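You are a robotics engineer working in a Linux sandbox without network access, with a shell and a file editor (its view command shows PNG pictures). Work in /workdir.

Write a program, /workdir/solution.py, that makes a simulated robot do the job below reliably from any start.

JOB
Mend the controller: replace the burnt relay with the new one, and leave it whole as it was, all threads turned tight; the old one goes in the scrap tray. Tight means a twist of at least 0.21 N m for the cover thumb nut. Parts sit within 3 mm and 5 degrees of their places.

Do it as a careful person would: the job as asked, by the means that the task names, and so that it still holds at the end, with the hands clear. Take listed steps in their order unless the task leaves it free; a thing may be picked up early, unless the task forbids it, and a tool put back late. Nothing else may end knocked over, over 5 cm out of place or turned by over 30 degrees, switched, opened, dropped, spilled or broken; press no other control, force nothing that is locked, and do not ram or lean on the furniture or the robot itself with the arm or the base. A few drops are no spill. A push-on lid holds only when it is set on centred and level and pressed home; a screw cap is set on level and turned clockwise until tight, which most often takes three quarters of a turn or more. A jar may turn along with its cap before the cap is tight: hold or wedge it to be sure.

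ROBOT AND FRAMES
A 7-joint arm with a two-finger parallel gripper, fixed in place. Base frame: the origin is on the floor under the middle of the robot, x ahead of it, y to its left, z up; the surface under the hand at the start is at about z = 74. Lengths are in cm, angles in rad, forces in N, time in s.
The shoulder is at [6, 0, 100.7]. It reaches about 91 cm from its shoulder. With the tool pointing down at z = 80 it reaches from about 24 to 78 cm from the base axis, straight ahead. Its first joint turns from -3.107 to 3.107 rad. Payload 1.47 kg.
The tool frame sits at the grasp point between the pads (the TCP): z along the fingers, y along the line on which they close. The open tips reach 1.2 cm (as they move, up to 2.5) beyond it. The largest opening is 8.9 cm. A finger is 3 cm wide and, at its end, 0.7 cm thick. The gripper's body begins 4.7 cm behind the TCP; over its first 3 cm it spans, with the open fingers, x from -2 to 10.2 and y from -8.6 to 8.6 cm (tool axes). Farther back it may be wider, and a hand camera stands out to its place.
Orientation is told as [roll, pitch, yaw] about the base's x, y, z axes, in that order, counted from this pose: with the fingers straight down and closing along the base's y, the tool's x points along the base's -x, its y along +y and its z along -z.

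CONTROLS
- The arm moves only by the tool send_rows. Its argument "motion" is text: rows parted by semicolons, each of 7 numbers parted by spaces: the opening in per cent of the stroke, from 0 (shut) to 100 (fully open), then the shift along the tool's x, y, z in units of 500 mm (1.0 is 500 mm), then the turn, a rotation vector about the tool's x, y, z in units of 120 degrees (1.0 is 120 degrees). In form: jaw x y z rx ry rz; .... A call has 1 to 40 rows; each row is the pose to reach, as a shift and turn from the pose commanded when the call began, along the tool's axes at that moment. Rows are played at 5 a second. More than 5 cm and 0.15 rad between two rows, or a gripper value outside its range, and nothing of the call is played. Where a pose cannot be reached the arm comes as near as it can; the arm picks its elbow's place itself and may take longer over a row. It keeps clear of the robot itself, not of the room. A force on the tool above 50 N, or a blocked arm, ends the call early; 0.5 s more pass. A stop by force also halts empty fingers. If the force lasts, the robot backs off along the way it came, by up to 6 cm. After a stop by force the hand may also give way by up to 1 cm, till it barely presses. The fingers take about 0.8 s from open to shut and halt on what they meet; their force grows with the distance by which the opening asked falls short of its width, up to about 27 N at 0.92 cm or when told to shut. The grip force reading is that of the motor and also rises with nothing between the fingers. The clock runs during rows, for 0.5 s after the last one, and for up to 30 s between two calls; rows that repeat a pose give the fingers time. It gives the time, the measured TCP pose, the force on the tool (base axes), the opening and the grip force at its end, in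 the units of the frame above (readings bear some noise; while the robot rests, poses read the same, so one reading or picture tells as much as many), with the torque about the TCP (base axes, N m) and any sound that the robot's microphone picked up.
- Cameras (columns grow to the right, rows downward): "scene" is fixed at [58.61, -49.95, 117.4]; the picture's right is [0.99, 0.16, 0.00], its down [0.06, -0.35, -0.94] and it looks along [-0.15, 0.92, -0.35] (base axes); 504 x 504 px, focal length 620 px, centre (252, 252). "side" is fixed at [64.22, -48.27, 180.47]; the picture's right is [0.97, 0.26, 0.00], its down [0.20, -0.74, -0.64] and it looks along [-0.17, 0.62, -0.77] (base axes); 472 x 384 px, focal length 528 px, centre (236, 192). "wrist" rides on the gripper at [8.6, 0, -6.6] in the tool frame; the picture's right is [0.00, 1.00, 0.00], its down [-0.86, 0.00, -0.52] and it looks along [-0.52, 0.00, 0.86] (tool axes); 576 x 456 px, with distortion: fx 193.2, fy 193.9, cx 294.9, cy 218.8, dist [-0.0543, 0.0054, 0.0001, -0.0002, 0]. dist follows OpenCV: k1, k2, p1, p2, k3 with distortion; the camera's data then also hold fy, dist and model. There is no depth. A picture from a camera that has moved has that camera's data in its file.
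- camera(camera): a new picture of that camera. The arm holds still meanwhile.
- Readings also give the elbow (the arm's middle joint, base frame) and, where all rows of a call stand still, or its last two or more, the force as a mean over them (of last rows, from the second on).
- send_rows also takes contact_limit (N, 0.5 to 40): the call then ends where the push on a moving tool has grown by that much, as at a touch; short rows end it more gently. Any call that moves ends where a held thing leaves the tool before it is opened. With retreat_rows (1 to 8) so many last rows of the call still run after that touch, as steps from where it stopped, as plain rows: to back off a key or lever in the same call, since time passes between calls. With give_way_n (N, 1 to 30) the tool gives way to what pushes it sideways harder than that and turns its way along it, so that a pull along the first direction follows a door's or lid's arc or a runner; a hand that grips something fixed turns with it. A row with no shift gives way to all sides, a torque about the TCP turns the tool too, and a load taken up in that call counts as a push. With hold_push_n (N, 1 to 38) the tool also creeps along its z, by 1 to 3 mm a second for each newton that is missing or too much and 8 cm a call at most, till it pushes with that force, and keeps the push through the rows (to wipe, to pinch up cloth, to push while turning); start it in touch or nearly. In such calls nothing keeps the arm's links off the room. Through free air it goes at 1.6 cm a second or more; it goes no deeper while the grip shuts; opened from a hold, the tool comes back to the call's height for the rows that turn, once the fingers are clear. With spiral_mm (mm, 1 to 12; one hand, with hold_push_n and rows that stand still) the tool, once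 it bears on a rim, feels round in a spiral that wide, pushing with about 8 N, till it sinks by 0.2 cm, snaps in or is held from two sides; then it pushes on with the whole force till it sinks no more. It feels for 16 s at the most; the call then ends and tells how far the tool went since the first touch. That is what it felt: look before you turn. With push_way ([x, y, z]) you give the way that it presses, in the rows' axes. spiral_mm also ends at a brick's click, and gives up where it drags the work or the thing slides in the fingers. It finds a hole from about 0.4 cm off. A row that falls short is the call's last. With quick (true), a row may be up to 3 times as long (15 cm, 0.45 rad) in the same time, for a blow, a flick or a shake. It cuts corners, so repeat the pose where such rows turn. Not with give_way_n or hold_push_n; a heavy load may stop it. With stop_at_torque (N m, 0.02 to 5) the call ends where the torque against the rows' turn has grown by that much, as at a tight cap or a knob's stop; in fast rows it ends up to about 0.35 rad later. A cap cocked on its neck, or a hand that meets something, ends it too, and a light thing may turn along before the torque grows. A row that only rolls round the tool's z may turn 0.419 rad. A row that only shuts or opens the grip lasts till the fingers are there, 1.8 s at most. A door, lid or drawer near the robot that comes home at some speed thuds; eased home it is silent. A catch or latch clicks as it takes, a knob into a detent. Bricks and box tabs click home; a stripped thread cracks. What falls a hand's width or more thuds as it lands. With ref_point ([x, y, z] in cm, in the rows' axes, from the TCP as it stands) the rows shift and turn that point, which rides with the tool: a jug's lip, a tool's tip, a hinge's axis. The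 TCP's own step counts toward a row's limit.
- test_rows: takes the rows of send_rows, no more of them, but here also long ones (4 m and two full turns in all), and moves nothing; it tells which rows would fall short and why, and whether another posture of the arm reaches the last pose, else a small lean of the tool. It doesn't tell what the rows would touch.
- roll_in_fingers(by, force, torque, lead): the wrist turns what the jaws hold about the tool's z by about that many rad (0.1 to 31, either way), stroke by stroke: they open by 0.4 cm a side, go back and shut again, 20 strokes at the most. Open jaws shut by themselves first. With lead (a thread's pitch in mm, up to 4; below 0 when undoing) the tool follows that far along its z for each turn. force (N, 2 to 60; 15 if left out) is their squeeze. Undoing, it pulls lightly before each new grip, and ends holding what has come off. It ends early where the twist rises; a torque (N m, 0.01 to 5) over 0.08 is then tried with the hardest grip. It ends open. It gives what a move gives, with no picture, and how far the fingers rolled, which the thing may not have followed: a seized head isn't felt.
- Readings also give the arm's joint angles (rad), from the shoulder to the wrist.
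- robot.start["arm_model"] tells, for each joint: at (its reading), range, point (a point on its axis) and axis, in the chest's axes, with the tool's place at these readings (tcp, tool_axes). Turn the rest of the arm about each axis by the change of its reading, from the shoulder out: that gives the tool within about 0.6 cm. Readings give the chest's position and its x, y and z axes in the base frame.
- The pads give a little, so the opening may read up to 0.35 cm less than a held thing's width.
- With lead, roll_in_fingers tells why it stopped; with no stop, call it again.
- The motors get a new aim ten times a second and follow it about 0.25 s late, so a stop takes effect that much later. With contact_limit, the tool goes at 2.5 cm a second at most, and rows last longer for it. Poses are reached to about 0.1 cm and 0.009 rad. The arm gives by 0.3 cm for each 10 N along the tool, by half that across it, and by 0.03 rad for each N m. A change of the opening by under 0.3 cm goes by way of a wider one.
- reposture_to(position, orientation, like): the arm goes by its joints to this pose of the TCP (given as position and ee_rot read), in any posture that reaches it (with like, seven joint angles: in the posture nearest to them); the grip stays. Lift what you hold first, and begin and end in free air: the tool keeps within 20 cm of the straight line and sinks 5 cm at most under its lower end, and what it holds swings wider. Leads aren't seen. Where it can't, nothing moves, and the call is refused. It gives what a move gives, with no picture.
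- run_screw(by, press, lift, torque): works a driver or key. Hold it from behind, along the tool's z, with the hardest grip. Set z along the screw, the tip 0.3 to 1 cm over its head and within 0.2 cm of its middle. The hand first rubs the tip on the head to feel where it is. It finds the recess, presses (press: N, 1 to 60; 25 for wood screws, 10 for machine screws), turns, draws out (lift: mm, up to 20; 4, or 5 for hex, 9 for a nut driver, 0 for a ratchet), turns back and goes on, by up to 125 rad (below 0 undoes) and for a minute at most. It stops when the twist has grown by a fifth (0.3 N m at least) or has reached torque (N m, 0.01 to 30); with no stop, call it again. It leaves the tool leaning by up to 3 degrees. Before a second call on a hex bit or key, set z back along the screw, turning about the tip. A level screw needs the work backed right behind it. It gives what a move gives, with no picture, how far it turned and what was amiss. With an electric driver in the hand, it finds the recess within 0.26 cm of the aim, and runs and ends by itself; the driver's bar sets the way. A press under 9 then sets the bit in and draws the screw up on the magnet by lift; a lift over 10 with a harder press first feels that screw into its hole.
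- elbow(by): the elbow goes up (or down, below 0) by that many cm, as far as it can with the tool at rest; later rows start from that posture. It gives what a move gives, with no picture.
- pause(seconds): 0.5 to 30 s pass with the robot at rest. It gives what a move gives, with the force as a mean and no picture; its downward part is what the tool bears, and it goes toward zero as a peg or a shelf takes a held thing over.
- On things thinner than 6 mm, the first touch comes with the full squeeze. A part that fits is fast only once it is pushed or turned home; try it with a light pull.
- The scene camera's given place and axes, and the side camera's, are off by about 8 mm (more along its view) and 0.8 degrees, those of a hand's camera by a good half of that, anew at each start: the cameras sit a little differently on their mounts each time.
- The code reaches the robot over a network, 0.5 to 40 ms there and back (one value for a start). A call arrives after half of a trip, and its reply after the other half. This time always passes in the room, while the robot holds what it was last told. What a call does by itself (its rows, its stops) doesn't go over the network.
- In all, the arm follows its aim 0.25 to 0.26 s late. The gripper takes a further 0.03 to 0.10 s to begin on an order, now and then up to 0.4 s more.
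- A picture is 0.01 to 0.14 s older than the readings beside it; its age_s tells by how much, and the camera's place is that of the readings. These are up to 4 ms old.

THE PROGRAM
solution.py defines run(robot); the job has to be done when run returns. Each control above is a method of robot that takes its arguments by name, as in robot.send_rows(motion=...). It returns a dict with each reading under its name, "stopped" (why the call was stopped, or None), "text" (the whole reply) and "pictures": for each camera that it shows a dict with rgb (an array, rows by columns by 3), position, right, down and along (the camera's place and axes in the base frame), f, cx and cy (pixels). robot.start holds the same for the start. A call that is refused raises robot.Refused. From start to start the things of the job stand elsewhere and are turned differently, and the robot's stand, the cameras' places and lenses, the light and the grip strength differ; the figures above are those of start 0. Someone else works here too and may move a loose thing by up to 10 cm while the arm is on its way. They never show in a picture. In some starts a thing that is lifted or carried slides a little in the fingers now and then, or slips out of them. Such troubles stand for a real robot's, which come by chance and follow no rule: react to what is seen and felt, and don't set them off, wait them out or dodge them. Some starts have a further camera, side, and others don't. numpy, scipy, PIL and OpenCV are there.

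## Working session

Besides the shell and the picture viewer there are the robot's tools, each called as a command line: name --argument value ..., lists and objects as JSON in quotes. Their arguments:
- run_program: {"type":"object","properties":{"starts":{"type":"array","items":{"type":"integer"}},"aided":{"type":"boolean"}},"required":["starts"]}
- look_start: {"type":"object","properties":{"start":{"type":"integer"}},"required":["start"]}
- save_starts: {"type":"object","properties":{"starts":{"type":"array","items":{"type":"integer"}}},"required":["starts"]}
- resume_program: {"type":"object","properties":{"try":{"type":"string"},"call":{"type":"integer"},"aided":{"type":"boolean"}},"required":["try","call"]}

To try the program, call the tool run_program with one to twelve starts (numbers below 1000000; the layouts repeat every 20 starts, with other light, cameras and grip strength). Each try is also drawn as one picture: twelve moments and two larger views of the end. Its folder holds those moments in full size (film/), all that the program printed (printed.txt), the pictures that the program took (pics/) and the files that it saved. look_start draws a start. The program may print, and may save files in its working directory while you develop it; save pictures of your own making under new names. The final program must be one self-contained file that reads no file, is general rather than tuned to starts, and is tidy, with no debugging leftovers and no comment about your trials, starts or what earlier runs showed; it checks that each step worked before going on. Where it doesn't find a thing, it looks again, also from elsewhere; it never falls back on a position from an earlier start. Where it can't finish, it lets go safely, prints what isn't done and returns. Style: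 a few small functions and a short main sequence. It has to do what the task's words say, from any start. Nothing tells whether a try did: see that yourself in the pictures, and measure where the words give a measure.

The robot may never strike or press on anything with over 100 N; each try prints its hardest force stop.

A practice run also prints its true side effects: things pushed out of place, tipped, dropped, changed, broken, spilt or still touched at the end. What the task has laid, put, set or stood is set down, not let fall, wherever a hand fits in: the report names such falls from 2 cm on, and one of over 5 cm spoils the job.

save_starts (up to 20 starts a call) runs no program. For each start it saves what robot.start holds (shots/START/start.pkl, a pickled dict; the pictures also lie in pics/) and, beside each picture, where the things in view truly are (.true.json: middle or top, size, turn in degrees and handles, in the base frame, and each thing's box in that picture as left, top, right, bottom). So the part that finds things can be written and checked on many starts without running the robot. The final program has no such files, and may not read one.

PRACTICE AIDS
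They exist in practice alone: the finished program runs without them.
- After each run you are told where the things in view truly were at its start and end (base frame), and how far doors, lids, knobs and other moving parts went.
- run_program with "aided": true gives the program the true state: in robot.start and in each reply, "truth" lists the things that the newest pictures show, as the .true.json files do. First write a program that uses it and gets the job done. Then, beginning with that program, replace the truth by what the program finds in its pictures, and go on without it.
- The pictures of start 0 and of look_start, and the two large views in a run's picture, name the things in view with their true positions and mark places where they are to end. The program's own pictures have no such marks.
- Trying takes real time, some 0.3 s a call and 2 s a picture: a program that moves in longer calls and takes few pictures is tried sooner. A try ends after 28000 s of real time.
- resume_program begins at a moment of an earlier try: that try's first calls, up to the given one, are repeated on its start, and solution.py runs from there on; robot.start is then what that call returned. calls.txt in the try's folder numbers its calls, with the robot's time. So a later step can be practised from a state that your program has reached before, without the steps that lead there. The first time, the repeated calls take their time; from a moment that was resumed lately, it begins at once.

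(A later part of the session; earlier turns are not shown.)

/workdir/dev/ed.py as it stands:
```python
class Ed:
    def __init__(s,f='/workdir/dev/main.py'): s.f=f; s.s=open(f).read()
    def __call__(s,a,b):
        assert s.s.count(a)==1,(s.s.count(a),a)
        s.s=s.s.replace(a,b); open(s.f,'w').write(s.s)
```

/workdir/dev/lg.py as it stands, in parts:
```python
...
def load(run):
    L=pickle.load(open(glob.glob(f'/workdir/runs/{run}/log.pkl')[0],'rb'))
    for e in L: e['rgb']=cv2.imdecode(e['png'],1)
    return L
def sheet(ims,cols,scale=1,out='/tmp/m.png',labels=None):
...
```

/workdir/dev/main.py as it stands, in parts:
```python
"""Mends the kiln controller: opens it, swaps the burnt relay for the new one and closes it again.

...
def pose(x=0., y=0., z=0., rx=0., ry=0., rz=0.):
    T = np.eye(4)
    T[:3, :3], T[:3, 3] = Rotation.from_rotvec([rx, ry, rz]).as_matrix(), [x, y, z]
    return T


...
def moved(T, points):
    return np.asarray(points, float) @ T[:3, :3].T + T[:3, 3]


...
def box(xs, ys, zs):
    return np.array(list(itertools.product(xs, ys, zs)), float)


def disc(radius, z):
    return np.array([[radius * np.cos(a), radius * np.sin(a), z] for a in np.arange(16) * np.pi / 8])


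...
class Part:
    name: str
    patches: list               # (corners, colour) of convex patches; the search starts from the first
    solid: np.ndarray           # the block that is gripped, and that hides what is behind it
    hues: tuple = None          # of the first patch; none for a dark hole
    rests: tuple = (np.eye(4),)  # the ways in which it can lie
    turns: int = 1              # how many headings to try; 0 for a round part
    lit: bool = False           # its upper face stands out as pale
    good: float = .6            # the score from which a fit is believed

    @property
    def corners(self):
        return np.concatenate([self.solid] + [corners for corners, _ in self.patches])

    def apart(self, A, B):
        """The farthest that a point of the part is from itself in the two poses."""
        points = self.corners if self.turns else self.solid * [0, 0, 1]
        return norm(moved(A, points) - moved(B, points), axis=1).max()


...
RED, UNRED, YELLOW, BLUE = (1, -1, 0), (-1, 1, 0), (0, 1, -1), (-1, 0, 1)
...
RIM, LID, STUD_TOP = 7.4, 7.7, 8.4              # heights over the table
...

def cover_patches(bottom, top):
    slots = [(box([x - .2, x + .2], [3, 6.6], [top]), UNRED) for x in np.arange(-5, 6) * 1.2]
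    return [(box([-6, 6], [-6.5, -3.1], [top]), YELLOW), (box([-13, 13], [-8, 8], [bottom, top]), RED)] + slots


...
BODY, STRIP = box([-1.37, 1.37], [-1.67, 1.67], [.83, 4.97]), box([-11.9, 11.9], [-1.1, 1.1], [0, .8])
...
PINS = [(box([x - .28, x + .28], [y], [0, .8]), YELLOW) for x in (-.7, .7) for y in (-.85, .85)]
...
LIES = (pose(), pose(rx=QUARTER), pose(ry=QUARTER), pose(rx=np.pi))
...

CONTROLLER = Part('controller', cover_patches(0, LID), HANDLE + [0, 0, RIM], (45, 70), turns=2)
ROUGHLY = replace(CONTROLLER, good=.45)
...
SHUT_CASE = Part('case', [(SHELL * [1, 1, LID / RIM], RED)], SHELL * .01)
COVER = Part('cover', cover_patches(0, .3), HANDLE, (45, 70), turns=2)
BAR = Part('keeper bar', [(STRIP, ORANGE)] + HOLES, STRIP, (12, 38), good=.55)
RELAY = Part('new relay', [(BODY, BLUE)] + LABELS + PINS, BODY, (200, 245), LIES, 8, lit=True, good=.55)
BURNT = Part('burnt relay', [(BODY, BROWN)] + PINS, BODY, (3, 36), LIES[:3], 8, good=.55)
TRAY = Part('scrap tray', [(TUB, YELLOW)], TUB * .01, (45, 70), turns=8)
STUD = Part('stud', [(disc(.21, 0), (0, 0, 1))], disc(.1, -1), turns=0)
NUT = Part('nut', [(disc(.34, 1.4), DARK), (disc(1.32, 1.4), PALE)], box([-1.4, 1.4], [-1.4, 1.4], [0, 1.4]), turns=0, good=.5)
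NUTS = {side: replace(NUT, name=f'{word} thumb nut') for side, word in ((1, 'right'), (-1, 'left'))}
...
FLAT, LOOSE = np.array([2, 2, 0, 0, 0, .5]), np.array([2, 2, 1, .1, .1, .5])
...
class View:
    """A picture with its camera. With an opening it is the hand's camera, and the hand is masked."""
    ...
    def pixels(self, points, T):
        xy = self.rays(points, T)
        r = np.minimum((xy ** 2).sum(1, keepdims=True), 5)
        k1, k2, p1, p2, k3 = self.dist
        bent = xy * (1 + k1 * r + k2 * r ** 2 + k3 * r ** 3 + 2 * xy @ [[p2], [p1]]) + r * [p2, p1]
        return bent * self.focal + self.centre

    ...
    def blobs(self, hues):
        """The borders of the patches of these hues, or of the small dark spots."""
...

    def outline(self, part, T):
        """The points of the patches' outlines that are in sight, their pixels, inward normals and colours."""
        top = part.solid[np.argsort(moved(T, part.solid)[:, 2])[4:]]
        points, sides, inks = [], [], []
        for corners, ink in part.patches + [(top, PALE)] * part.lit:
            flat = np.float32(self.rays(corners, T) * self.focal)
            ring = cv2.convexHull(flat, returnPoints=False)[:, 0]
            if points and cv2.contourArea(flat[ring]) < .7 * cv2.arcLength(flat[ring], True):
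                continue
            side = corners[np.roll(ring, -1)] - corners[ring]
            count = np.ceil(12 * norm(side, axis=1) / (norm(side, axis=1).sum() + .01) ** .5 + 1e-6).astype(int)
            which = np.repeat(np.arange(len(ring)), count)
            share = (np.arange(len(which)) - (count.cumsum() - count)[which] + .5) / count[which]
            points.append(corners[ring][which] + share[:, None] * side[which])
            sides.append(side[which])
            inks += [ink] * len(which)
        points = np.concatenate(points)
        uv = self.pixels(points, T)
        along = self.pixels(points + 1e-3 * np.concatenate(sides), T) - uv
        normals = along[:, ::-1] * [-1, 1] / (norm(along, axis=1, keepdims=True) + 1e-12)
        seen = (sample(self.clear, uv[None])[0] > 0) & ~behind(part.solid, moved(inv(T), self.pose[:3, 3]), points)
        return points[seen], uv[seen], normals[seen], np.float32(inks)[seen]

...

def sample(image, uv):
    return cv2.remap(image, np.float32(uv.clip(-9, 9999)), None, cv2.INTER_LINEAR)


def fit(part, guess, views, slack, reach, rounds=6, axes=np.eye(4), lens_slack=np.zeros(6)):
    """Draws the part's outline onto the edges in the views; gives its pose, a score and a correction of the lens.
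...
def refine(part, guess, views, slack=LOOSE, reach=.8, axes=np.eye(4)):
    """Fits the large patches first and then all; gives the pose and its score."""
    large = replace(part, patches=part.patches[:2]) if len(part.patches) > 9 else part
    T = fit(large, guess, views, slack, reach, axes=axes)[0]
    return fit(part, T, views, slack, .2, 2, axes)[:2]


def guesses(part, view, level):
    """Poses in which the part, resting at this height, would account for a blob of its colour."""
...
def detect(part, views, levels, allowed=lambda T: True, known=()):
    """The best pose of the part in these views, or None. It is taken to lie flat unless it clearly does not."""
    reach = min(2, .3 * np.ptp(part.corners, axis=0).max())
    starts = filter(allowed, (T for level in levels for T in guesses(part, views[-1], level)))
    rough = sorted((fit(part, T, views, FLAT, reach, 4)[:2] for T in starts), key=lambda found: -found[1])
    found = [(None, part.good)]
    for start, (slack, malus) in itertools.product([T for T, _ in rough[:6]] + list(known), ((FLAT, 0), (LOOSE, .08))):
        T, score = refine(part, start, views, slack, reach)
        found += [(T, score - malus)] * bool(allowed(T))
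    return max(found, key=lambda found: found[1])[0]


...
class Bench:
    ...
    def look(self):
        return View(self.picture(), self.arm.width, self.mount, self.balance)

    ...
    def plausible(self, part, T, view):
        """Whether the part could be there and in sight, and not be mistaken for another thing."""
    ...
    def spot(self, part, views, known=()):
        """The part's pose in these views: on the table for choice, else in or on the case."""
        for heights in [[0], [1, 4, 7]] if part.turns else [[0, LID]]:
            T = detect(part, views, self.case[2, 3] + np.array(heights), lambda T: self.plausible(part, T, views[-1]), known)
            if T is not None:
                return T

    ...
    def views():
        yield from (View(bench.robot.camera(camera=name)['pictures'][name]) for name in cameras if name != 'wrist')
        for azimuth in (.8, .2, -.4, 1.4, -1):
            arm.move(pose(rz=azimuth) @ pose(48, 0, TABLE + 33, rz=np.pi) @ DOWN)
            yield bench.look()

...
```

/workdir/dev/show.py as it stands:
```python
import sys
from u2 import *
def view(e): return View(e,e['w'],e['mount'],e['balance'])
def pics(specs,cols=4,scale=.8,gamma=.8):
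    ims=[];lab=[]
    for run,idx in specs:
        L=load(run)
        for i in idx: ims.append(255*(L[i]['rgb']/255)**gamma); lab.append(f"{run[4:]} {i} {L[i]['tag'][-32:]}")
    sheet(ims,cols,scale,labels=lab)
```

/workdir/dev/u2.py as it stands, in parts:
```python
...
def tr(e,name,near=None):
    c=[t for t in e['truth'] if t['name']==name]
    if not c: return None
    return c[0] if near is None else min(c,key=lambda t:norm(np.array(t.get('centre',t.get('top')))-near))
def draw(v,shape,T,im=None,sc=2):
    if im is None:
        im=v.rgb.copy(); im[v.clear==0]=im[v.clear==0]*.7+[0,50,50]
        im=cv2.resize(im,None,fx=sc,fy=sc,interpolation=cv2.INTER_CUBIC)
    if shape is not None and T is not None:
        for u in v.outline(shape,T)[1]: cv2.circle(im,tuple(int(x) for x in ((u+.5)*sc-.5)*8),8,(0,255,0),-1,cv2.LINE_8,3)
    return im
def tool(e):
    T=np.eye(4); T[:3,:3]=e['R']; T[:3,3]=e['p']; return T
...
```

View /tmp/m.png

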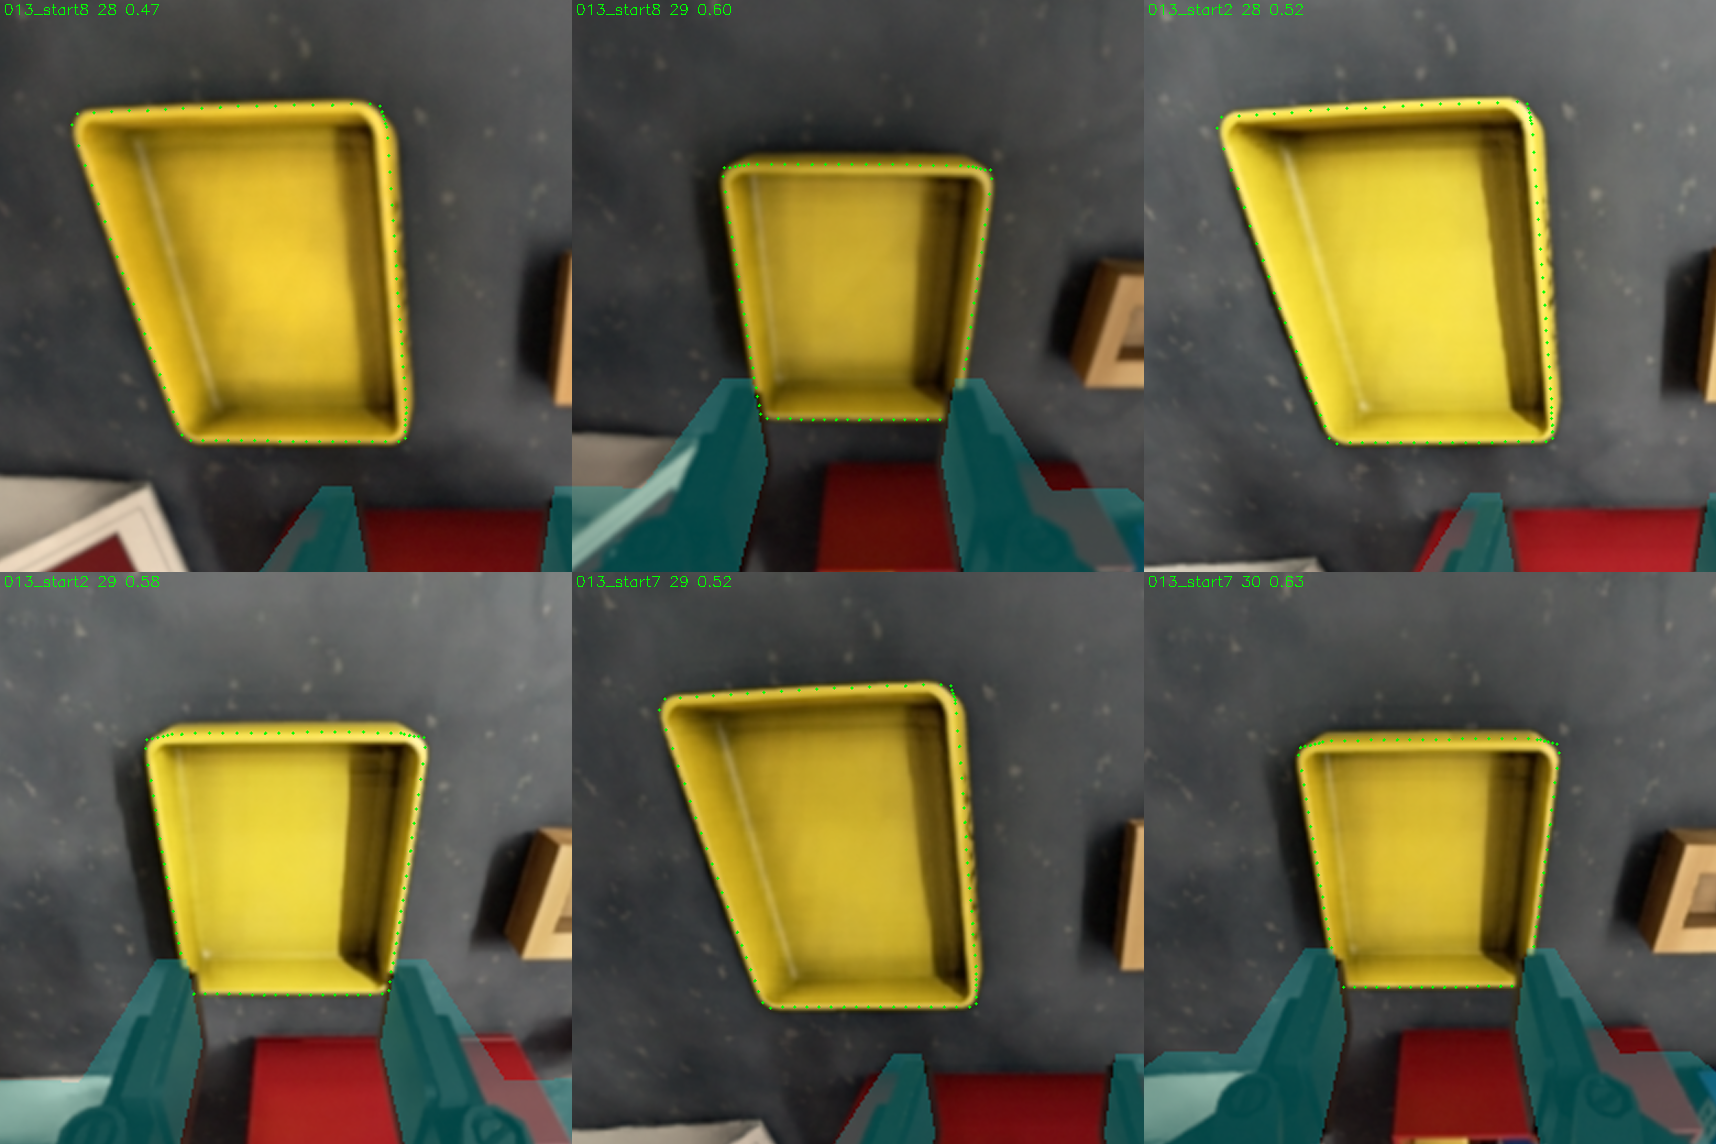

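```bash
cd /workdir/dev; export OMP_NUM_THREADS=1; cat > a.py <<'E'
from show import *
D=[]
for s in [8,2,7,0,3,4,9,13,16,18]:
    L=load(f'013_start{s}'); idx=[i for i,e in enumerate(L) if e['tag'].startswith('scrap>find>inspect')][:2]
    t=tr(L[idx[1]],'scrap tray'); T=pose(*t['top'][:2],L[idx[0]]['case'][2,3],rz=np.radians(t['yaw']))
    D.append(([view(L[i]) for i in idx],T))
for a,b,c,h in ((6,5,.5,3),(5.95,4.95,.5,3),(6,5,.6,2.9),(6,5,0,3),(6.05,5.05,.6,3),(6,5,.6,3.1)):
    tub=np.r_[box([-a,a],[c-b,b-c],[0,h]),box([c-a,a-c],[-b,b],[0,h])]
    P=replace(TRAY,patches=[(tub,YELLOW)])
    r=[refine(P,T,V,FLAT,.5) for V,T in D]
    print(a,b,c,h,np.array([x[1] for x in r]).round(2),max(P.apart(x[0],d[1]) for x,d in zip(r,D)).round(2))
E
python a.py
```

```text
6 5 0.5 3 [0.86 0.89 0.88 0.83 0.84 0.83 0.84 0.72 0.83 0.88] 0.13
5.95 4.95 0.5 3 [0.8  0.87 0.89 0.87 0.84 0.89 0.92 0.76 0.86 0.81] 0.15
6 5 0.6 2.9 [0.79 0.86 0.87 0.84 0.81 0.86 0.89 0.76 0.83 0.8 ] 0.14
6 5 0 3 [0.71 0.74 0.72 0.66 0.7  0.67 0.67 0.59 0.66 0.74] 0.15
6.05 5.05 0.6 3 [0.78 0.71 0.73 0.65 0.7  0.68 0.63 0.6  0.64 0.8 ] 0.14
6 5 0.6 3.1 [0.79 0.75 0.77 0.7  0.75 0.73 0.67 0.62 0.67 0.8 ] 0.14
```

```bash
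cd /workdir/dev; export OMP_NUM_THREADS=1; cat > a.py <<'E'
from show import *
ims=[];lab=[];D=[]
for s in [0,2,3,4,5,6,7,8,9,13,16,18]:
    L=load(f'013_start{s}')
    for i,e in enumerate(L):
        if 'has_slid' in e['tag'] and 'nut' in (e['part'] or ''):
            v=view(e); T=tool(e)@e['held']; t=tr(e,'cover thumb nut',T[:3,3]); D.append((s,i,e))
            sc=refine(NUT,T,[v],FLAT*.02,.15)[1]
            err=tool(e)[:3,:3].T@(t['centre']-moved(T,[0,0,.7])+[0,0,e['case'][2,3]-74])
            ims.append(255*(v.rgb[175:275,245:345]/255)**.55); lab.append(f'{s} {i} {sc:.2f} {err[0]:.1f},{err[2]:.1f}')
pickle.dump(D,open('/tmp/nuts.pkl','wb'))
sheet(ims,10,1.9,labels=lab)
E
python a.py
```

```text
(no output)
```

View /tmp/m.png

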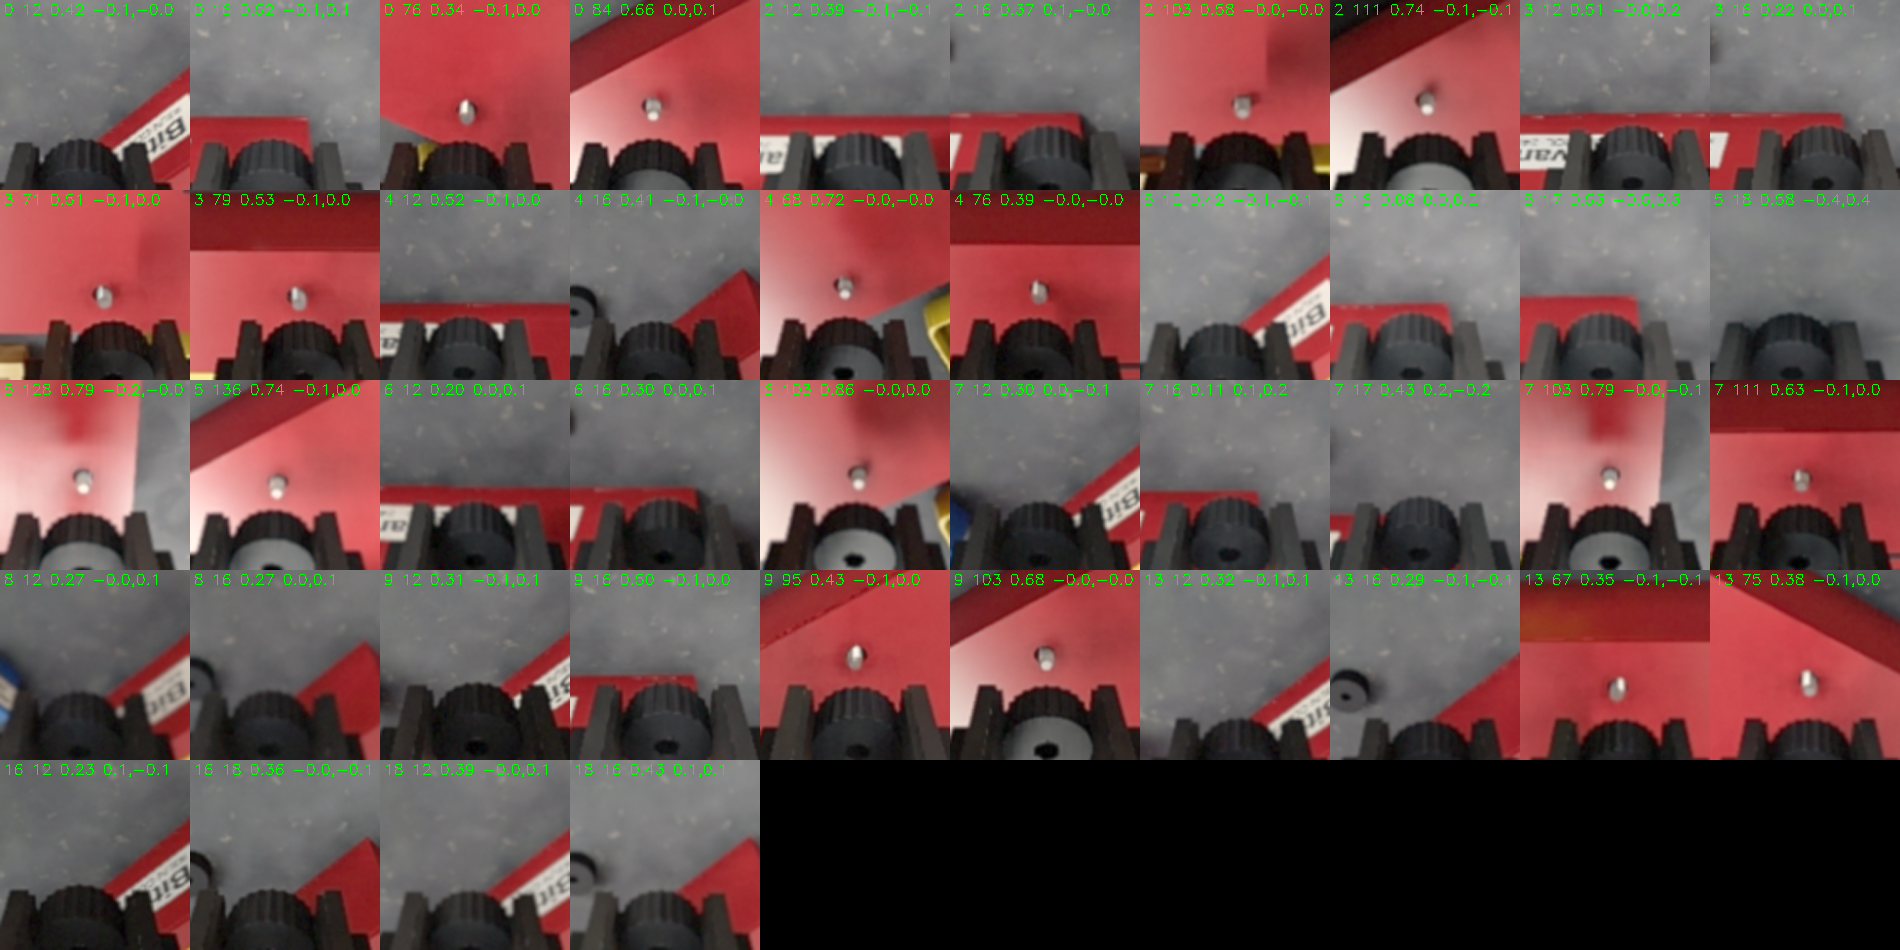

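```bash
cd /workdir/dev; export OMP_NUM_THREADS=1; cp main.py main_v2.py; python - <<'E'
from ed import Ed; sub=Ed()
sub('''def wrap(angle):''','''def azimuth(T):
    return np.arctan2(T[1, 3], T[0, 3])


def tilt(axis, onto):
    """The least turn that lays an axis along another, either way round, as a rotation vector."""
    return Rotation.align_vectors(onto, axis * np.copysign(1, axis @ onto))[0].as_rotvec()


def wrap(angle):''')
sub('''RED, UNRED, YELLOW, BLUE = (1, -1, 0), (-1, 1, 0), (0, 1, -1), (-1, 0, 1)
ORANGE, UNORANGE, BROWN, PALE, DARK = (.2, 1.2, -1.2), (-1, 0, .6), (.7, -1.4, 0), (0, 1, 0), (0, -1, 0)
''','''R, G, B, BROWN = np.eye(4)                      # a picture's channels; a colour is how they rise into a patch
RED, YELLOW, BLUE, ORANGE, PALE, DARK, SOOTY = R - G, G - B, B - R, .2 * R + 1.2 * (G - B), G, -G, -R
''')
sub("[top]), UNRED)","[top]), -RED)")
sub("[x, 0, 0], UNORANGE)","[x, 0, 0], .6 * B - R)")
sub("TUB = np.r_[box([-5.6, 5.6], [-4.6, 4.6], [0]), box([-5.9, 5.9], [-4.9, 4.9], [3])]",
    "TUB = np.r_[box([-5.97, 5.97], [-4.5, 4.5], [0, 3]), box([-5.5, 5.5], [-4.97, 4.97], [0, 3])]\nBORE, KNURL = (disc(.34, 1.4), DARK), (np.r_[disc(1.38, 0), disc(1.38, 1.4)], SOOTY)")
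sub("BODY, (3, 36), LIES","BODY, (19, 42), LIES")
sub("(disc(.21, 0), (0, 0, 1))","(disc(.21, 0), B)")
sub("[(disc(.34, 1.4), DARK), (disc(1.32, 1.4), PALE)]","[BORE, (disc(1.32, 1.4), PALE)]")
sub("NUTS = {side","DIM_NUT = replace(NUT, patches=[KNURL], rests=LIES[1:2], turns=4, good=.6)   # on its edge, or in the fingers\nNUTS = {side")
sub('''        self.clear = np.pad(''','''        self.hue, self.saturation, self.value = cv2.split(cv2.cvtColor(self.rgb, cv2.COLOR_RGB2HSV))
        brown = (self.hue > BURNT.hues[0]) * (self.hue < BURNT.hues[1]) * (400 * self.saturation - 90).clip(0, 50)
        self.channels = np.dstack([self.rgb, cv2.GaussianBlur(brown, (0, 0), 1)])
        self.clear = np.pad(''')
sub('''            hue, saturation, value = cv2.split(cv2.cvtColor(self.rgb, cv2.COLOR_RGB2HSV))
            mask = (hue > hues[0]) & (hue < hues[1]) & (saturation > .3) & (saturation * value > 12)
''','''            mask = (self.hue > hues[0]) & (self.hue < hues[1]) & (self.saturation > np.maximum(.3, 10 / (self.value + 1)))
''')
sub('''    def blobs(self, hues):
        """The borders of the patches of these hues, or of the small dark spots."""''','''    def blobs(self, hues, size):
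        """The borders of the patches of these hues, or of the dark spots up to about this size."""''')
sub("np.ones((17, 17)))","np.ones((int(6 * size + 7) | 1,) * 2))")
sub("line = sample(self.rgb, uv","line = sample(self.channels, uv")
sub('''    for blob, rest in itertools.product(view.blobs(part.hues), part.rests):''','''    size = np.ptp(mark, axis=0).max()
    for blob, rest in itertools.product(view.blobs(part.hues, size), part.rests):''')
sub("max(sides) / np.ptp(mark, axis=0).max() <","max(sides) / size <")
E
sed -i 's/int(6 \* size + 7) | 1/int(9 * size + 11) | 1/' main.py
cat > a.py <<'E'
from show import *
import main
def near(e,T): return tr(e,'burnt relay')
D={}
for s in [0,2,3,4,5,7,9,13,16,18]:
    L=load(f'013_start{s}')
    for i,e in enumerate(L):
        t=tr(e,'burnt relay')
        if not t or t.get('tilt',0)>5: continue
        k='socket' if e['tag'].startswith('scrap>measure') else 'hand' if e['part']=='burnt relay' and 'has_slid' in e['tag'] else 'tray' if e['tag'].startswith('scrap>confirm') else None
        if k: D.setdefault(k,[]).append((view(e),pose(*t['centre'],rz=np.radians(t['yaw']))@pose(z=-2.5+e['case'][2,3]-74)))
for name,ink in dict(old=.7*R-1.4*G,brown=BROWN,mix=BROWN+.2*R-.4*G,mix2=BROWN+.4*R-.7*G,mix3=.6*BROWN+.5*R-.8*G).items():
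    P=replace(BURNT,patches=[(BODY,ink)]+PINS)
    for k,d in D.items():
        r=[refine(P,T,[v],FLAT,.5) for v,T in d]
        print(name,k,len(d),np.percentile([x[1] for x in r],[0,20,50]).round(2),np.percentile([P.apart(x[0],y[1]) for x,y in zip(r,d)],[50,100]).round(2))
E
python a.py
```

```text
old socket 20 [0.36 0.4  0.44] [0.37 1.2 ]
old hand 20 [0.46 0.52 0.69] [0.09 0.17]
old tray 9 [0.9  0.96 0.97] [0.09 0.12]
brown socket 20 [0.37 0.48 0.58] [0.21 0.4 ]
brown hand 20 [0.47 0.51 0.58] [0.16 0.41]
brown tray 9 [0.69 0.72 0.79] [0.13 0.22]
mix socket 20 [0.35 0.47 0.54] [0.24 0.47]
mix hand 20 [0.52 0.56 0.63] [0.13 0.41]
mix tray 9 [0.75 0.81 0.85] [0.08 0.18]
mix2 socket 20 [0.36 0.47 0.53] [0.24 0.5 ]
mix2 hand 20 [0.53 0.57 0.66] [0.13 0.4 ]
mix2 tray 9 [0.79 0.84 0.88] [0.08 0.17]
mix3 socket 20 [0.35 0.42 0.51] [0.26 0.57]
mix3 hand 20 [0.51 0.59 0.67] [0.12 0.44]
mix3 tray 9 [0.83 0.86 0.9 ] [0.07 0.15]
```

```bash
cd /workdir/dev; export OMP_NUM_THREADS=1; python - <<'E'
from ed import Ed; sub=Ed()
sub("BURNT = Part('burnt relay', [(BODY, BROWN)] + PINS, BODY, (19, 42), LIES[:3], 8, good=.55)","BURNT = Part('burnt relay', [(BODY, BROWN + .4 * R - .7 * G)] + PINS, BODY, (19, 42), LIES[:3], 8, good=.42)")
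sub('''    def blobs(self, hues, size):''','''    def has(self, hues):
        return (self.hue > hues[0]) & (self.hue < hues[1]) & (self.saturation > np.maximum(.3, 10 / (self.value + 1)))

    def shows(self, part, T):
        """Whether the part's first patch, as far as it is in sight, is mostly of its hues."""
        corners = part.patches[0][0]
        inside = (corners[:, None] + corners + corners.mean(0)).reshape(-1, 3) / 3
        x, y = np.int32(self.pixels(inside, T).clip(0, np.subtract(self.clear.shape[::-1], 1))).T
        return not part.hues or self.has(part.hues, np.s_[y, x]).sum() >= .5 * self.clear[y, x].sum()

    def blobs(self, hues, size):''')
sub('''    def has(self, hues):
        return (self.hue > hues[0]) & (self.hue < hues[1]) & (self.saturation > np.maximum(.3, 10 / (self.value + 1)))
''','')
sub("return not part.hues or self.has(part.hues, np.s_[y, x]).sum() >= .5 * self.clear[y, x].sum()","return not part.hues or within(self.hue[y, x], part.hues).sum() >= .5 * self.clear[y, x].sum()")
sub('''        self.hue, self.saturation, self.value = cv2.split(cv2.cvtColor(self.rgb, cv2.COLOR_RGB2HSV))
        brown = (self.hue > BURNT.hues[0]) * (self.hue < BURNT.hues[1]) * (400 * self.saturation - 90).clip(0, 50)
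        self.channels = np.dstack([self.rgb, cv2.GaussianBlur(brown, (0, 0), 1)])
''','''        hue, saturation, value = cv2.split(cv2.cvtColor(self.rgb, cv2.COLOR_RGB2HSV))
        self.hue = hue * (saturation > .3) * (saturation * value > 10)
        brown = within(hue, BURNT.hues) * (400 * saturation - 90).clip(0, 50)
        self.channels = np.dstack([self.rgb, cv2.GaussianBlur(brown, (0, 0), 1)])
''')
sub('''            mask = (self.hue > hues[0]) & (self.hue < hues[1]) & (self.saturation > np.maximum(.3, 10 / (self.value + 1)))
            mask = cv2.morphologyEx(np.uint8(mask), cv2.MORPH_OPEN, np.ones((2, 2)))
''','''            mask = cv2.morphologyEx(np.uint8(within(self.hue, hues)), cv2.MORPH_OPEN, np.ones((2, 2)))
''')
sub('''def sample(image, uv):''','''def within(values, bounds):
    return (values > bounds[0]) & (values < bounds[1])


def sample(image, uv):''')
sub('''    starts = filter(allowed, (T for level in levels for T in guesses(part, views[-1], level)))
    rough = sorted((fit(part, T, views, FLAT, reach, 4)[:2] for T in starts), key=lambda found: -found[1])
''','''    starts = (T for level in levels for T in guesses(part, views[-1], level) if allowed(T) and views[-1].shows(part, T))
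    rough = sorted((fit(part, T, views, LOOSE if levels[1:] else FLAT, reach, 4)[:2] for T in starts), key=lambda found: -found[1])
''')
sub("found += [(T, score - malus)] * bool(allowed(T))","found += [(T, score - malus)] * bool(allowed(T) and all(view.shows(part, T) for view in views))")
E
cat >> show.py <<'E'
PARTS={p.name:p for p in (COVER,BAR,RELAY,BURNT,TRAY,*NUTS.values())}
def mock(e):
    b=Bench.__new__(Bench); b.mount,b.case,b.balance,b.slot=e['mount'],e['case'],e['balance'],e['slot']; b.where={PARTS[k]:T for k,T in e['where'].items()}; return b
def crop(v,part,T,c,r=90,sc=2):
    u=v.pixels(np.array([c],float),np.eye(4))[0].clip(0,[575,455]).astype(int)*sc; r*=sc
    v2=View.__new__(View); v2.__dict__.update(v.__dict__); v2.rgb=255*(v.rgb.clip(0)/255)**.65
    return np.pad(draw(v2,part,T,sc=sc),((r,r),(r,r),(0,0)))[u[1]:u[1]+2*r,u[0]:u[0]+2*r]
E
cat > a.py <<'E'
from show import *
L=load('013_start16'); ims=[];lab=[]
for idx in ([36],[37,38],[40,41],[43],[44,45],[47],[48,49],[50,51]):
    e=L[idx[-1]]; b=mock(e); V=[view(L[i]) for i in idx]; t0=time.time(); T=b.spot(BURNT,V); t=tr(e,'burnt relay') or t
    print(idx,None if T is None else (moved(T,[0,0,2.5])-t['centre'],np.degrees(np.arccos(T[2,2])),refine(BURNT,T,V,reach=.2)[1]),time.time()-t0)
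    for v in V: ims.append(crop(v,BURNT,T,t['centre'],70)); lab.append(idx)
sheet(ims,7,1,labels=lab)
E
python a.py
```

```text
Traceback (most recent call last):
  File "/workdir/dev/a.py", line 4, in <module>
    e=L[idx[-1]]; b=mock(e); V=[view(L[i]) for i in idx]; t0=time.time(); T=b.spot(BURNT,V); t=tr(e,'burnt relay') or t
                                                                            ~~~~~~^^^^^^^^^
  File "/workdir/dev/main.py", line 533, in spot
    T = detect(part, views, self.case[2, 3] + np.array(heights), lambda T: self.plausible(part, T, views[-1]), known)
  File "/workdir/dev/main.py", line 325, in detect
    rough = sorted((fit(part, T, views, LOOSE if levels[1:] else FLAT, reach, 4)[:2] for T in starts), key=lambda found: -found[1])
  File "/workdir/dev/main.py", line 325, in <genexpr>
    rough = sorted((fit(part, T, views, LOOSE if levels[1:] else FLAT, reach, 4)[:2] for T in starts), key=lambda found: -found[1])
                                                 ~~~~~~^^^^
ValueError: The truth value of an empty array is ambiguous. Use `array.size > 0` to check that an array is not empty.
```

View /tmp/m.png

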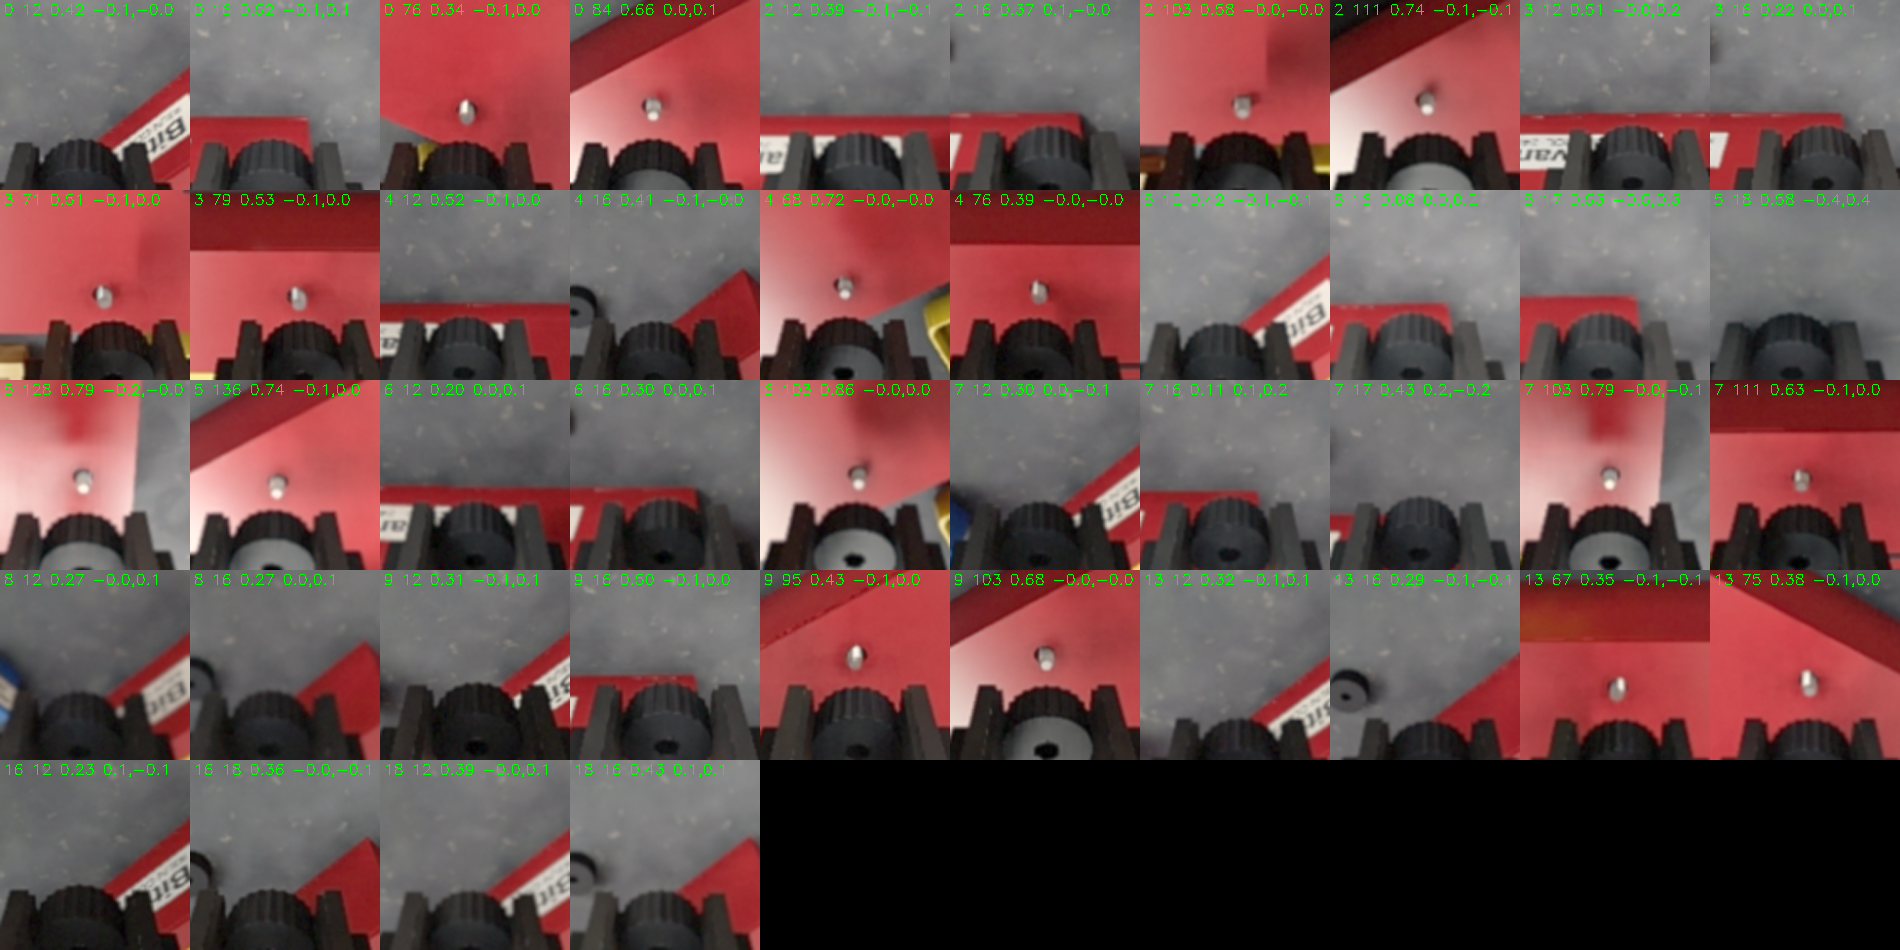

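```bash
cd /workdir/dev; export OMP_NUM_THREADS=1; sed -i 's/LOOSE if levels\[1:\] else FLAT/LOOSE if len(levels) > 2 else FLAT/' main.py; python a.py
```

```text
[36] (array([ 3.566,  1.701, -3.383]), np.float64(0.2658316616547393), np.float64(0.6830867112948777)) 2.0148165225982666
[37, 38] (array([-35.811,  17.206,  -3.094]), np.float64(89.99999999999999), np.float64(0.5345668917334998)) 2.647139310836792
[40, 41] None 2.307520627975464
[43] (array([-4.366, -2.823, -3.394]), np.float64(89.99999999999999), np.float64(0.6387345657504765)) 2.168531894683838
[44, 45] (array([-0.068,  0.031,  0.344]), np.float64(105.91118429419556), np.float64(0.640123090995676)) 9.782353401184082
[47] (array([ 12.382, -23.603,  -2.264]), np.float64(1.2074182697257333e-06), np.float64(0.6713739833296918)) 1.7079665660858154
[48, 49] None 3.9027509689331055
[50, 51] None 3.730952739715576
```

```bash
cd /workdir/dev; export OMP_NUM_THREADS=1; cat > a.py <<'E'
from show import *
L=load('013_start16'); ims=[];lab=[]
for idx in ([36],[37,38],[40,41],[43],[44,45],[47],[48,49]):
    e=L[idx[-1]]; b=mock(e); V=[view(L[i]) for i in idx]; t=tr(e,'burnt relay') or t
    for lv in ([0],[1,4,7]):
      T=detect(BURNT,V,74+np.array(lv),lambda T:b.plausible(BURNT,T,V[-1]))
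      if T is not None:
        c=moved(T,[0,0,2.5]); ims.append(crop(V[-1],BURNT,T,c,60)); lab.append(f'{idx} {lv[0]} {refine(BURNT,T,V,reach=.2)[1]:.2f} e{norm(c-t["centre"]):.1f}')
sheet(ims,6,1.2,labels=lab)
E
python a.py
```

```text
(no output)
```

View /tmp/m.png

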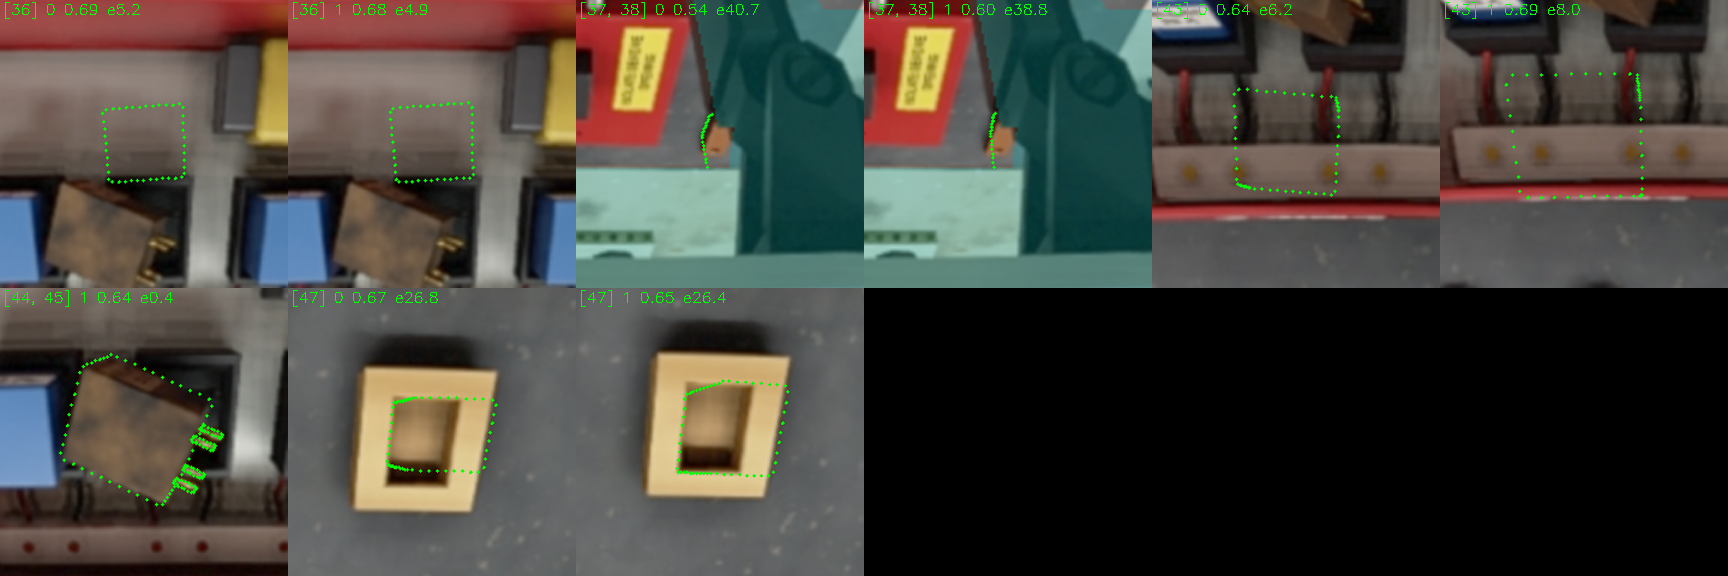

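```bash
cd /workdir/dev; export OMP_NUM_THREADS=1; python - <<'E'
from ed import Ed; sub=Ed()
import re
s=sub.s
a=s.index("    def shows(self, part, T):"); b=s.index("    def outline(self, part, T):")
sub(s[a:b],'''    def mask(self, part):
        """The pixels that look like the part's first patch."""
        if part.marks not in self.masks:
            self.masks[part.marks] = np.uint8(part.marks(self)) & self.clear
        return self.masks[part.marks]

    def stands_out(self, part, T):
        """By how much more the part's first patch is marked than what lies around it; 0 if it is mostly hidden."""
        hull = cv2.convexHull(np.int32(self.pixels(part.patches[0][0], T).round()))
        inside = cv2.fillConvexPoly(0 * self.clear, hull, 1) & self.clear
        around = cv2.dilate(inside, np.ones((11, 11))) & self.clear & ~inside
        in_sight = inside.sum() > .4 * cv2.contourArea(hull)
        return in_sight * (cv2.mean(self.mask(part), inside)[0] - cv2.mean(self.mask(part), around)[0])

''')
sub('''def within(values, bounds):
    return (values > bounds[0]) & (values < bounds[1])


''','')
sub('''        brown = within(hue, BURNT.hues) * (400 * saturation - 90).clip(0, 50)
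        self.channels = np.dstack([self.rgb, cv2.GaussianBlur(brown, (0, 0), 1)])
''','''        warm, dull = cv2.split(-np.diff(np.log(self.rgb + 3)))
        brown = (170 * dull - 25).clip(0, 50) * (warm > .45 * dull) * (warm < 2 * dull)
        self.channels, self.masks = np.dstack([self.rgb, cv2.GaussianBlur(brown, (0, 0), 1)]), {}
''')
sub("    hues: tuple = None          # of the first patch; none for a dark hole","    marks: callable = None      # gives the pixels of a view that look like the first patch")
sub('''def cover_patches(''','''def hues(low, high):
    return lambda view: cv2.morphologyEx(np.uint8((view.hue > low) & (view.hue < high)), cv2.MORPH_OPEN, np.ones((2, 2)))


def dark_spots(pixels):
    return lambda view: view.rgb.max(2) < .6 * cv2.morphologyEx(view.rgb.min(2), cv2.MORPH_CLOSE, np.ones((pixels, pixels)))


def cover_patches(''')
for h in ("[0, 0, RIM], (45, 70)","HANDLE, (45, 70)","(12, 38)","(200, 245)",".01, (45, 70)"):
    sub(h,re.sub(r'\((\d+, \d+)\)$',r'hues(\1)',h))
sub("BODY, (19, 42), LIES","BODY, lambda view: view.channels @ BROWN > 15, LIES")
sub("[0, 1.4]), turns=0, good=.5)","[0, 1.4]), dark_spots(17), turns=0, good=.5)")
sub("patches=[KNURL], rests","patches=[KNURL], marks=dark_spots(41), rests")
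sub('''    size = np.ptp(mark, axis=0).max()
    for blob, rest in itertools.product(view.blobs(part.hues, size), part.rests):''','''    size, borders = np.ptp(mark, axis=0).max(), cv2.findContours(view.mask(part), cv2.RETR_LIST, cv2.CHAIN_APPROX_NONE)[0]
    for blob, rest in itertools.product([border[:, 0] for border in borders if len(border) > min(24, 5 * size)], part.rests):''')
sub("allowed(T) and views[-1].shows(part, T))","allowed(T) and views[-1].stands_out(part, T) > .15)")
sub("all(view.shows(part, T) for view in views))","np.mean([view.stands_out(part, T) for view in views]) > .35)")
E
cat > a.py <<'E'
from show import *
L=load('013_start16'); ims=[];lab=[]
for idx in ([36],[37,38],[40,41],[43],[44,45],[47],[48,49],[50,51],[39],[42]):
    e=L[idx[-1]]; b=mock(e); V=[view(L[i]) for i in idx]; t=tr(e,'burnt relay') or t
    for lv in ([0],[1,4,7]):
      t0=time.time();T=detect(BURNT,V,74+np.array(lv),lambda T:b.plausible(BURNT,T,V[-1]))
      if T is not None:
        c=moved(T,[0,0,2.5]); print(f'{idx} {lv[0]} {refine(BURNT,T,V,reach=.2)[1]:.2f}',c-t["centre"],[round(v.stands_out(BURNT,T),2) for v in V],np.degrees(np.arccos(T[2,2])).round(),round(time.time()-t0,1))
E
python a.py
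cat > u8.py <<'E'
# re-evaluates every logged spot() against truth
from show import *
NAMES={'cover':('controller cover',1.35),'keeper bar':('keeper bar',.4),'new relay':('relay',2.5),'burnt relay':('burnt relay',2.5),'scrap tray':('scrap tray',.4),'right thumb nut':('cover thumb nut',.7),'left thumb nut':('cover thumb nut',.7)}
import re
def spots(run):
    pics=[]
    for l in open(f'/workdir/runs/{run}/trace.txt'):
        m=re.search(r'PIC (\d+) (\S+)',l)
        if m: pics.append((int(m[1]),m[2]))
        m=re.search(r'\* spot (cover|keeper bar|new relay|burnt relay|scrap tray|\w+ thumb nut)',l)
        if m: yield m[1],[p[0] for p in pics[-2:]] if 'inspect' in pics[-1][1] else [pics[-1][0]]
def check(run,only=None,limit=99,verbose=False):
    L=load(run); out=[]; seen=set()
    for name,idx in spots(run):
        if only and only not in name or (name,tuple(idx)) in seen or sum(o[0]==name for o in out)>=limit: continue
        seen.add((name,tuple(idx)))
        e=L[idx[-1]]; b=mock(e); V=[view(L[i]) for i in idx]; part=PARTS[name]; t0=time.time()
        T=b.spot(part,V,[b.where[part]]*(len(idx)>1) if part in b.where else ()); dt=time.time()-t0
        tn,h=NAMES[name]
        if T is None: out.append((name,run,idx,None,0,0,dt,T)); continue
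        c=moved(T,[0,0,h]); t=tr(e,tn,c); look=part.look(T) if hasattr(part,'look') else part
        out.append((name,run,idx,norm(c-t.get('centre',t.get('top'))) if t else 99,refine(look,T,V,FLAT*.01,.2)[1],np.mean([v.stands_out(look,T) for v in V]),dt,T))
    return out
if __name__=='__main__':
    from multiprocessing import Pool
    from functools import partial
    res=sum(Pool(2).map(partial(check,only=sys.argv[1].strip('-') or None,limit=int(sys.argv[2])),sys.argv[3:]),[])
    for name in NAMES:
        r=[x for x in res if x[0]==name]; ok=np.array([x[3:7] for x in r if x[3] is not None and x[3]<.6])
        if len(ok): print(name,len(ok),'err',ok[:,0].max().round(2),'score',np.percentile(ok[:,1],[0,50]).round(2),'out',np.percentile(ok[:,2],[0,50]).round(2),'t',ok[:,3].max().round(1))
        bad=[f"{x[1][4:]}{x[2]} {x[3] and round(x[3],1)}" for x in r if x[3] is None and len(x[2])>1 or x[3] is not None and x[3]>=.6]
        if bad: print('   BAD',name,bad)
E
python u8.py - 3 $(for s in 0 2 3 4 5 7 8 9 13 16 18; do echo 013_start$s; done)
```

```text
[36] 0 0.48 [ 13.569 -21.88   -3.43 ] [np.float64(0.42)] 90.0 1.4
[36] 1 0.59 [-0.001  0.52   5.303] [np.float64(0.54)] 71.0 4.2
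[37, 38] 0 0.71 [-34.748  16.384  -3.695] [np.float64(0.7), np.float64(0.69)] 91.0 2.4
[37, 38] 1 0.66 [-0.318  0.669 -0.406] [np.float64(0.86), np.float64(0.73)] 81.0 8.0
[43] 0 0.60 [-0.467  1.032 -3.83 ] [np.float64(0.66)] 90.0 0.9
[43] 1 0.71 [-1.383 -2.157  4.842] [np.float64(0.36)] 84.0 2.1
[44, 45] 1 0.48 [-0.413  0.727  1.292] [np.float64(0.69), np.float64(0.67)] 21.0 8.6
[47] 0 0.43 [ 12.163 -24.139  -3.43 ] [np.float64(0.59)] 90.0 1.0
[47] 1 0.86 [ 11.808 -23.257  -2.104] [np.float64(0.82)] 12.0 2.3
[39] 0 0.87 [-37.457  18.134  -3.43 ] [np.float64(0.68)] 90.0 1.2
[39] 1 0.87 [-33.97   15.927  -1.871] [np.float64(0.69)] 88.0 3.0
cover 8 err 0.15 score [0.94 0.95] out [0.85 0.88] t 0.7
keeper bar 10 err 0.08 score [0.76 0.79] out [0.7  0.72] t 0.5
new relay 28 err 0.16 score [0.67 0.79] out [0.44 0.66] t 3.6
   BAD burnt relay ['start16[36] 25.9', 'start16[37, 38] 38.4', 'start16[39] 40.8']
scrap tray 32 err 0.5 score [0.76 0.91] out [0.36 0.6 ] t 1.0
   BAD scrap tray ['start0[36, 37] None']
right thumb nut 11 err 0.17 score [0.64 0.68] out [0.74 0.8 ] t 1.0
left thumb nut 9 err 0.15 score [0.64 0.67] out [0.76 0.81] t 0.9
```

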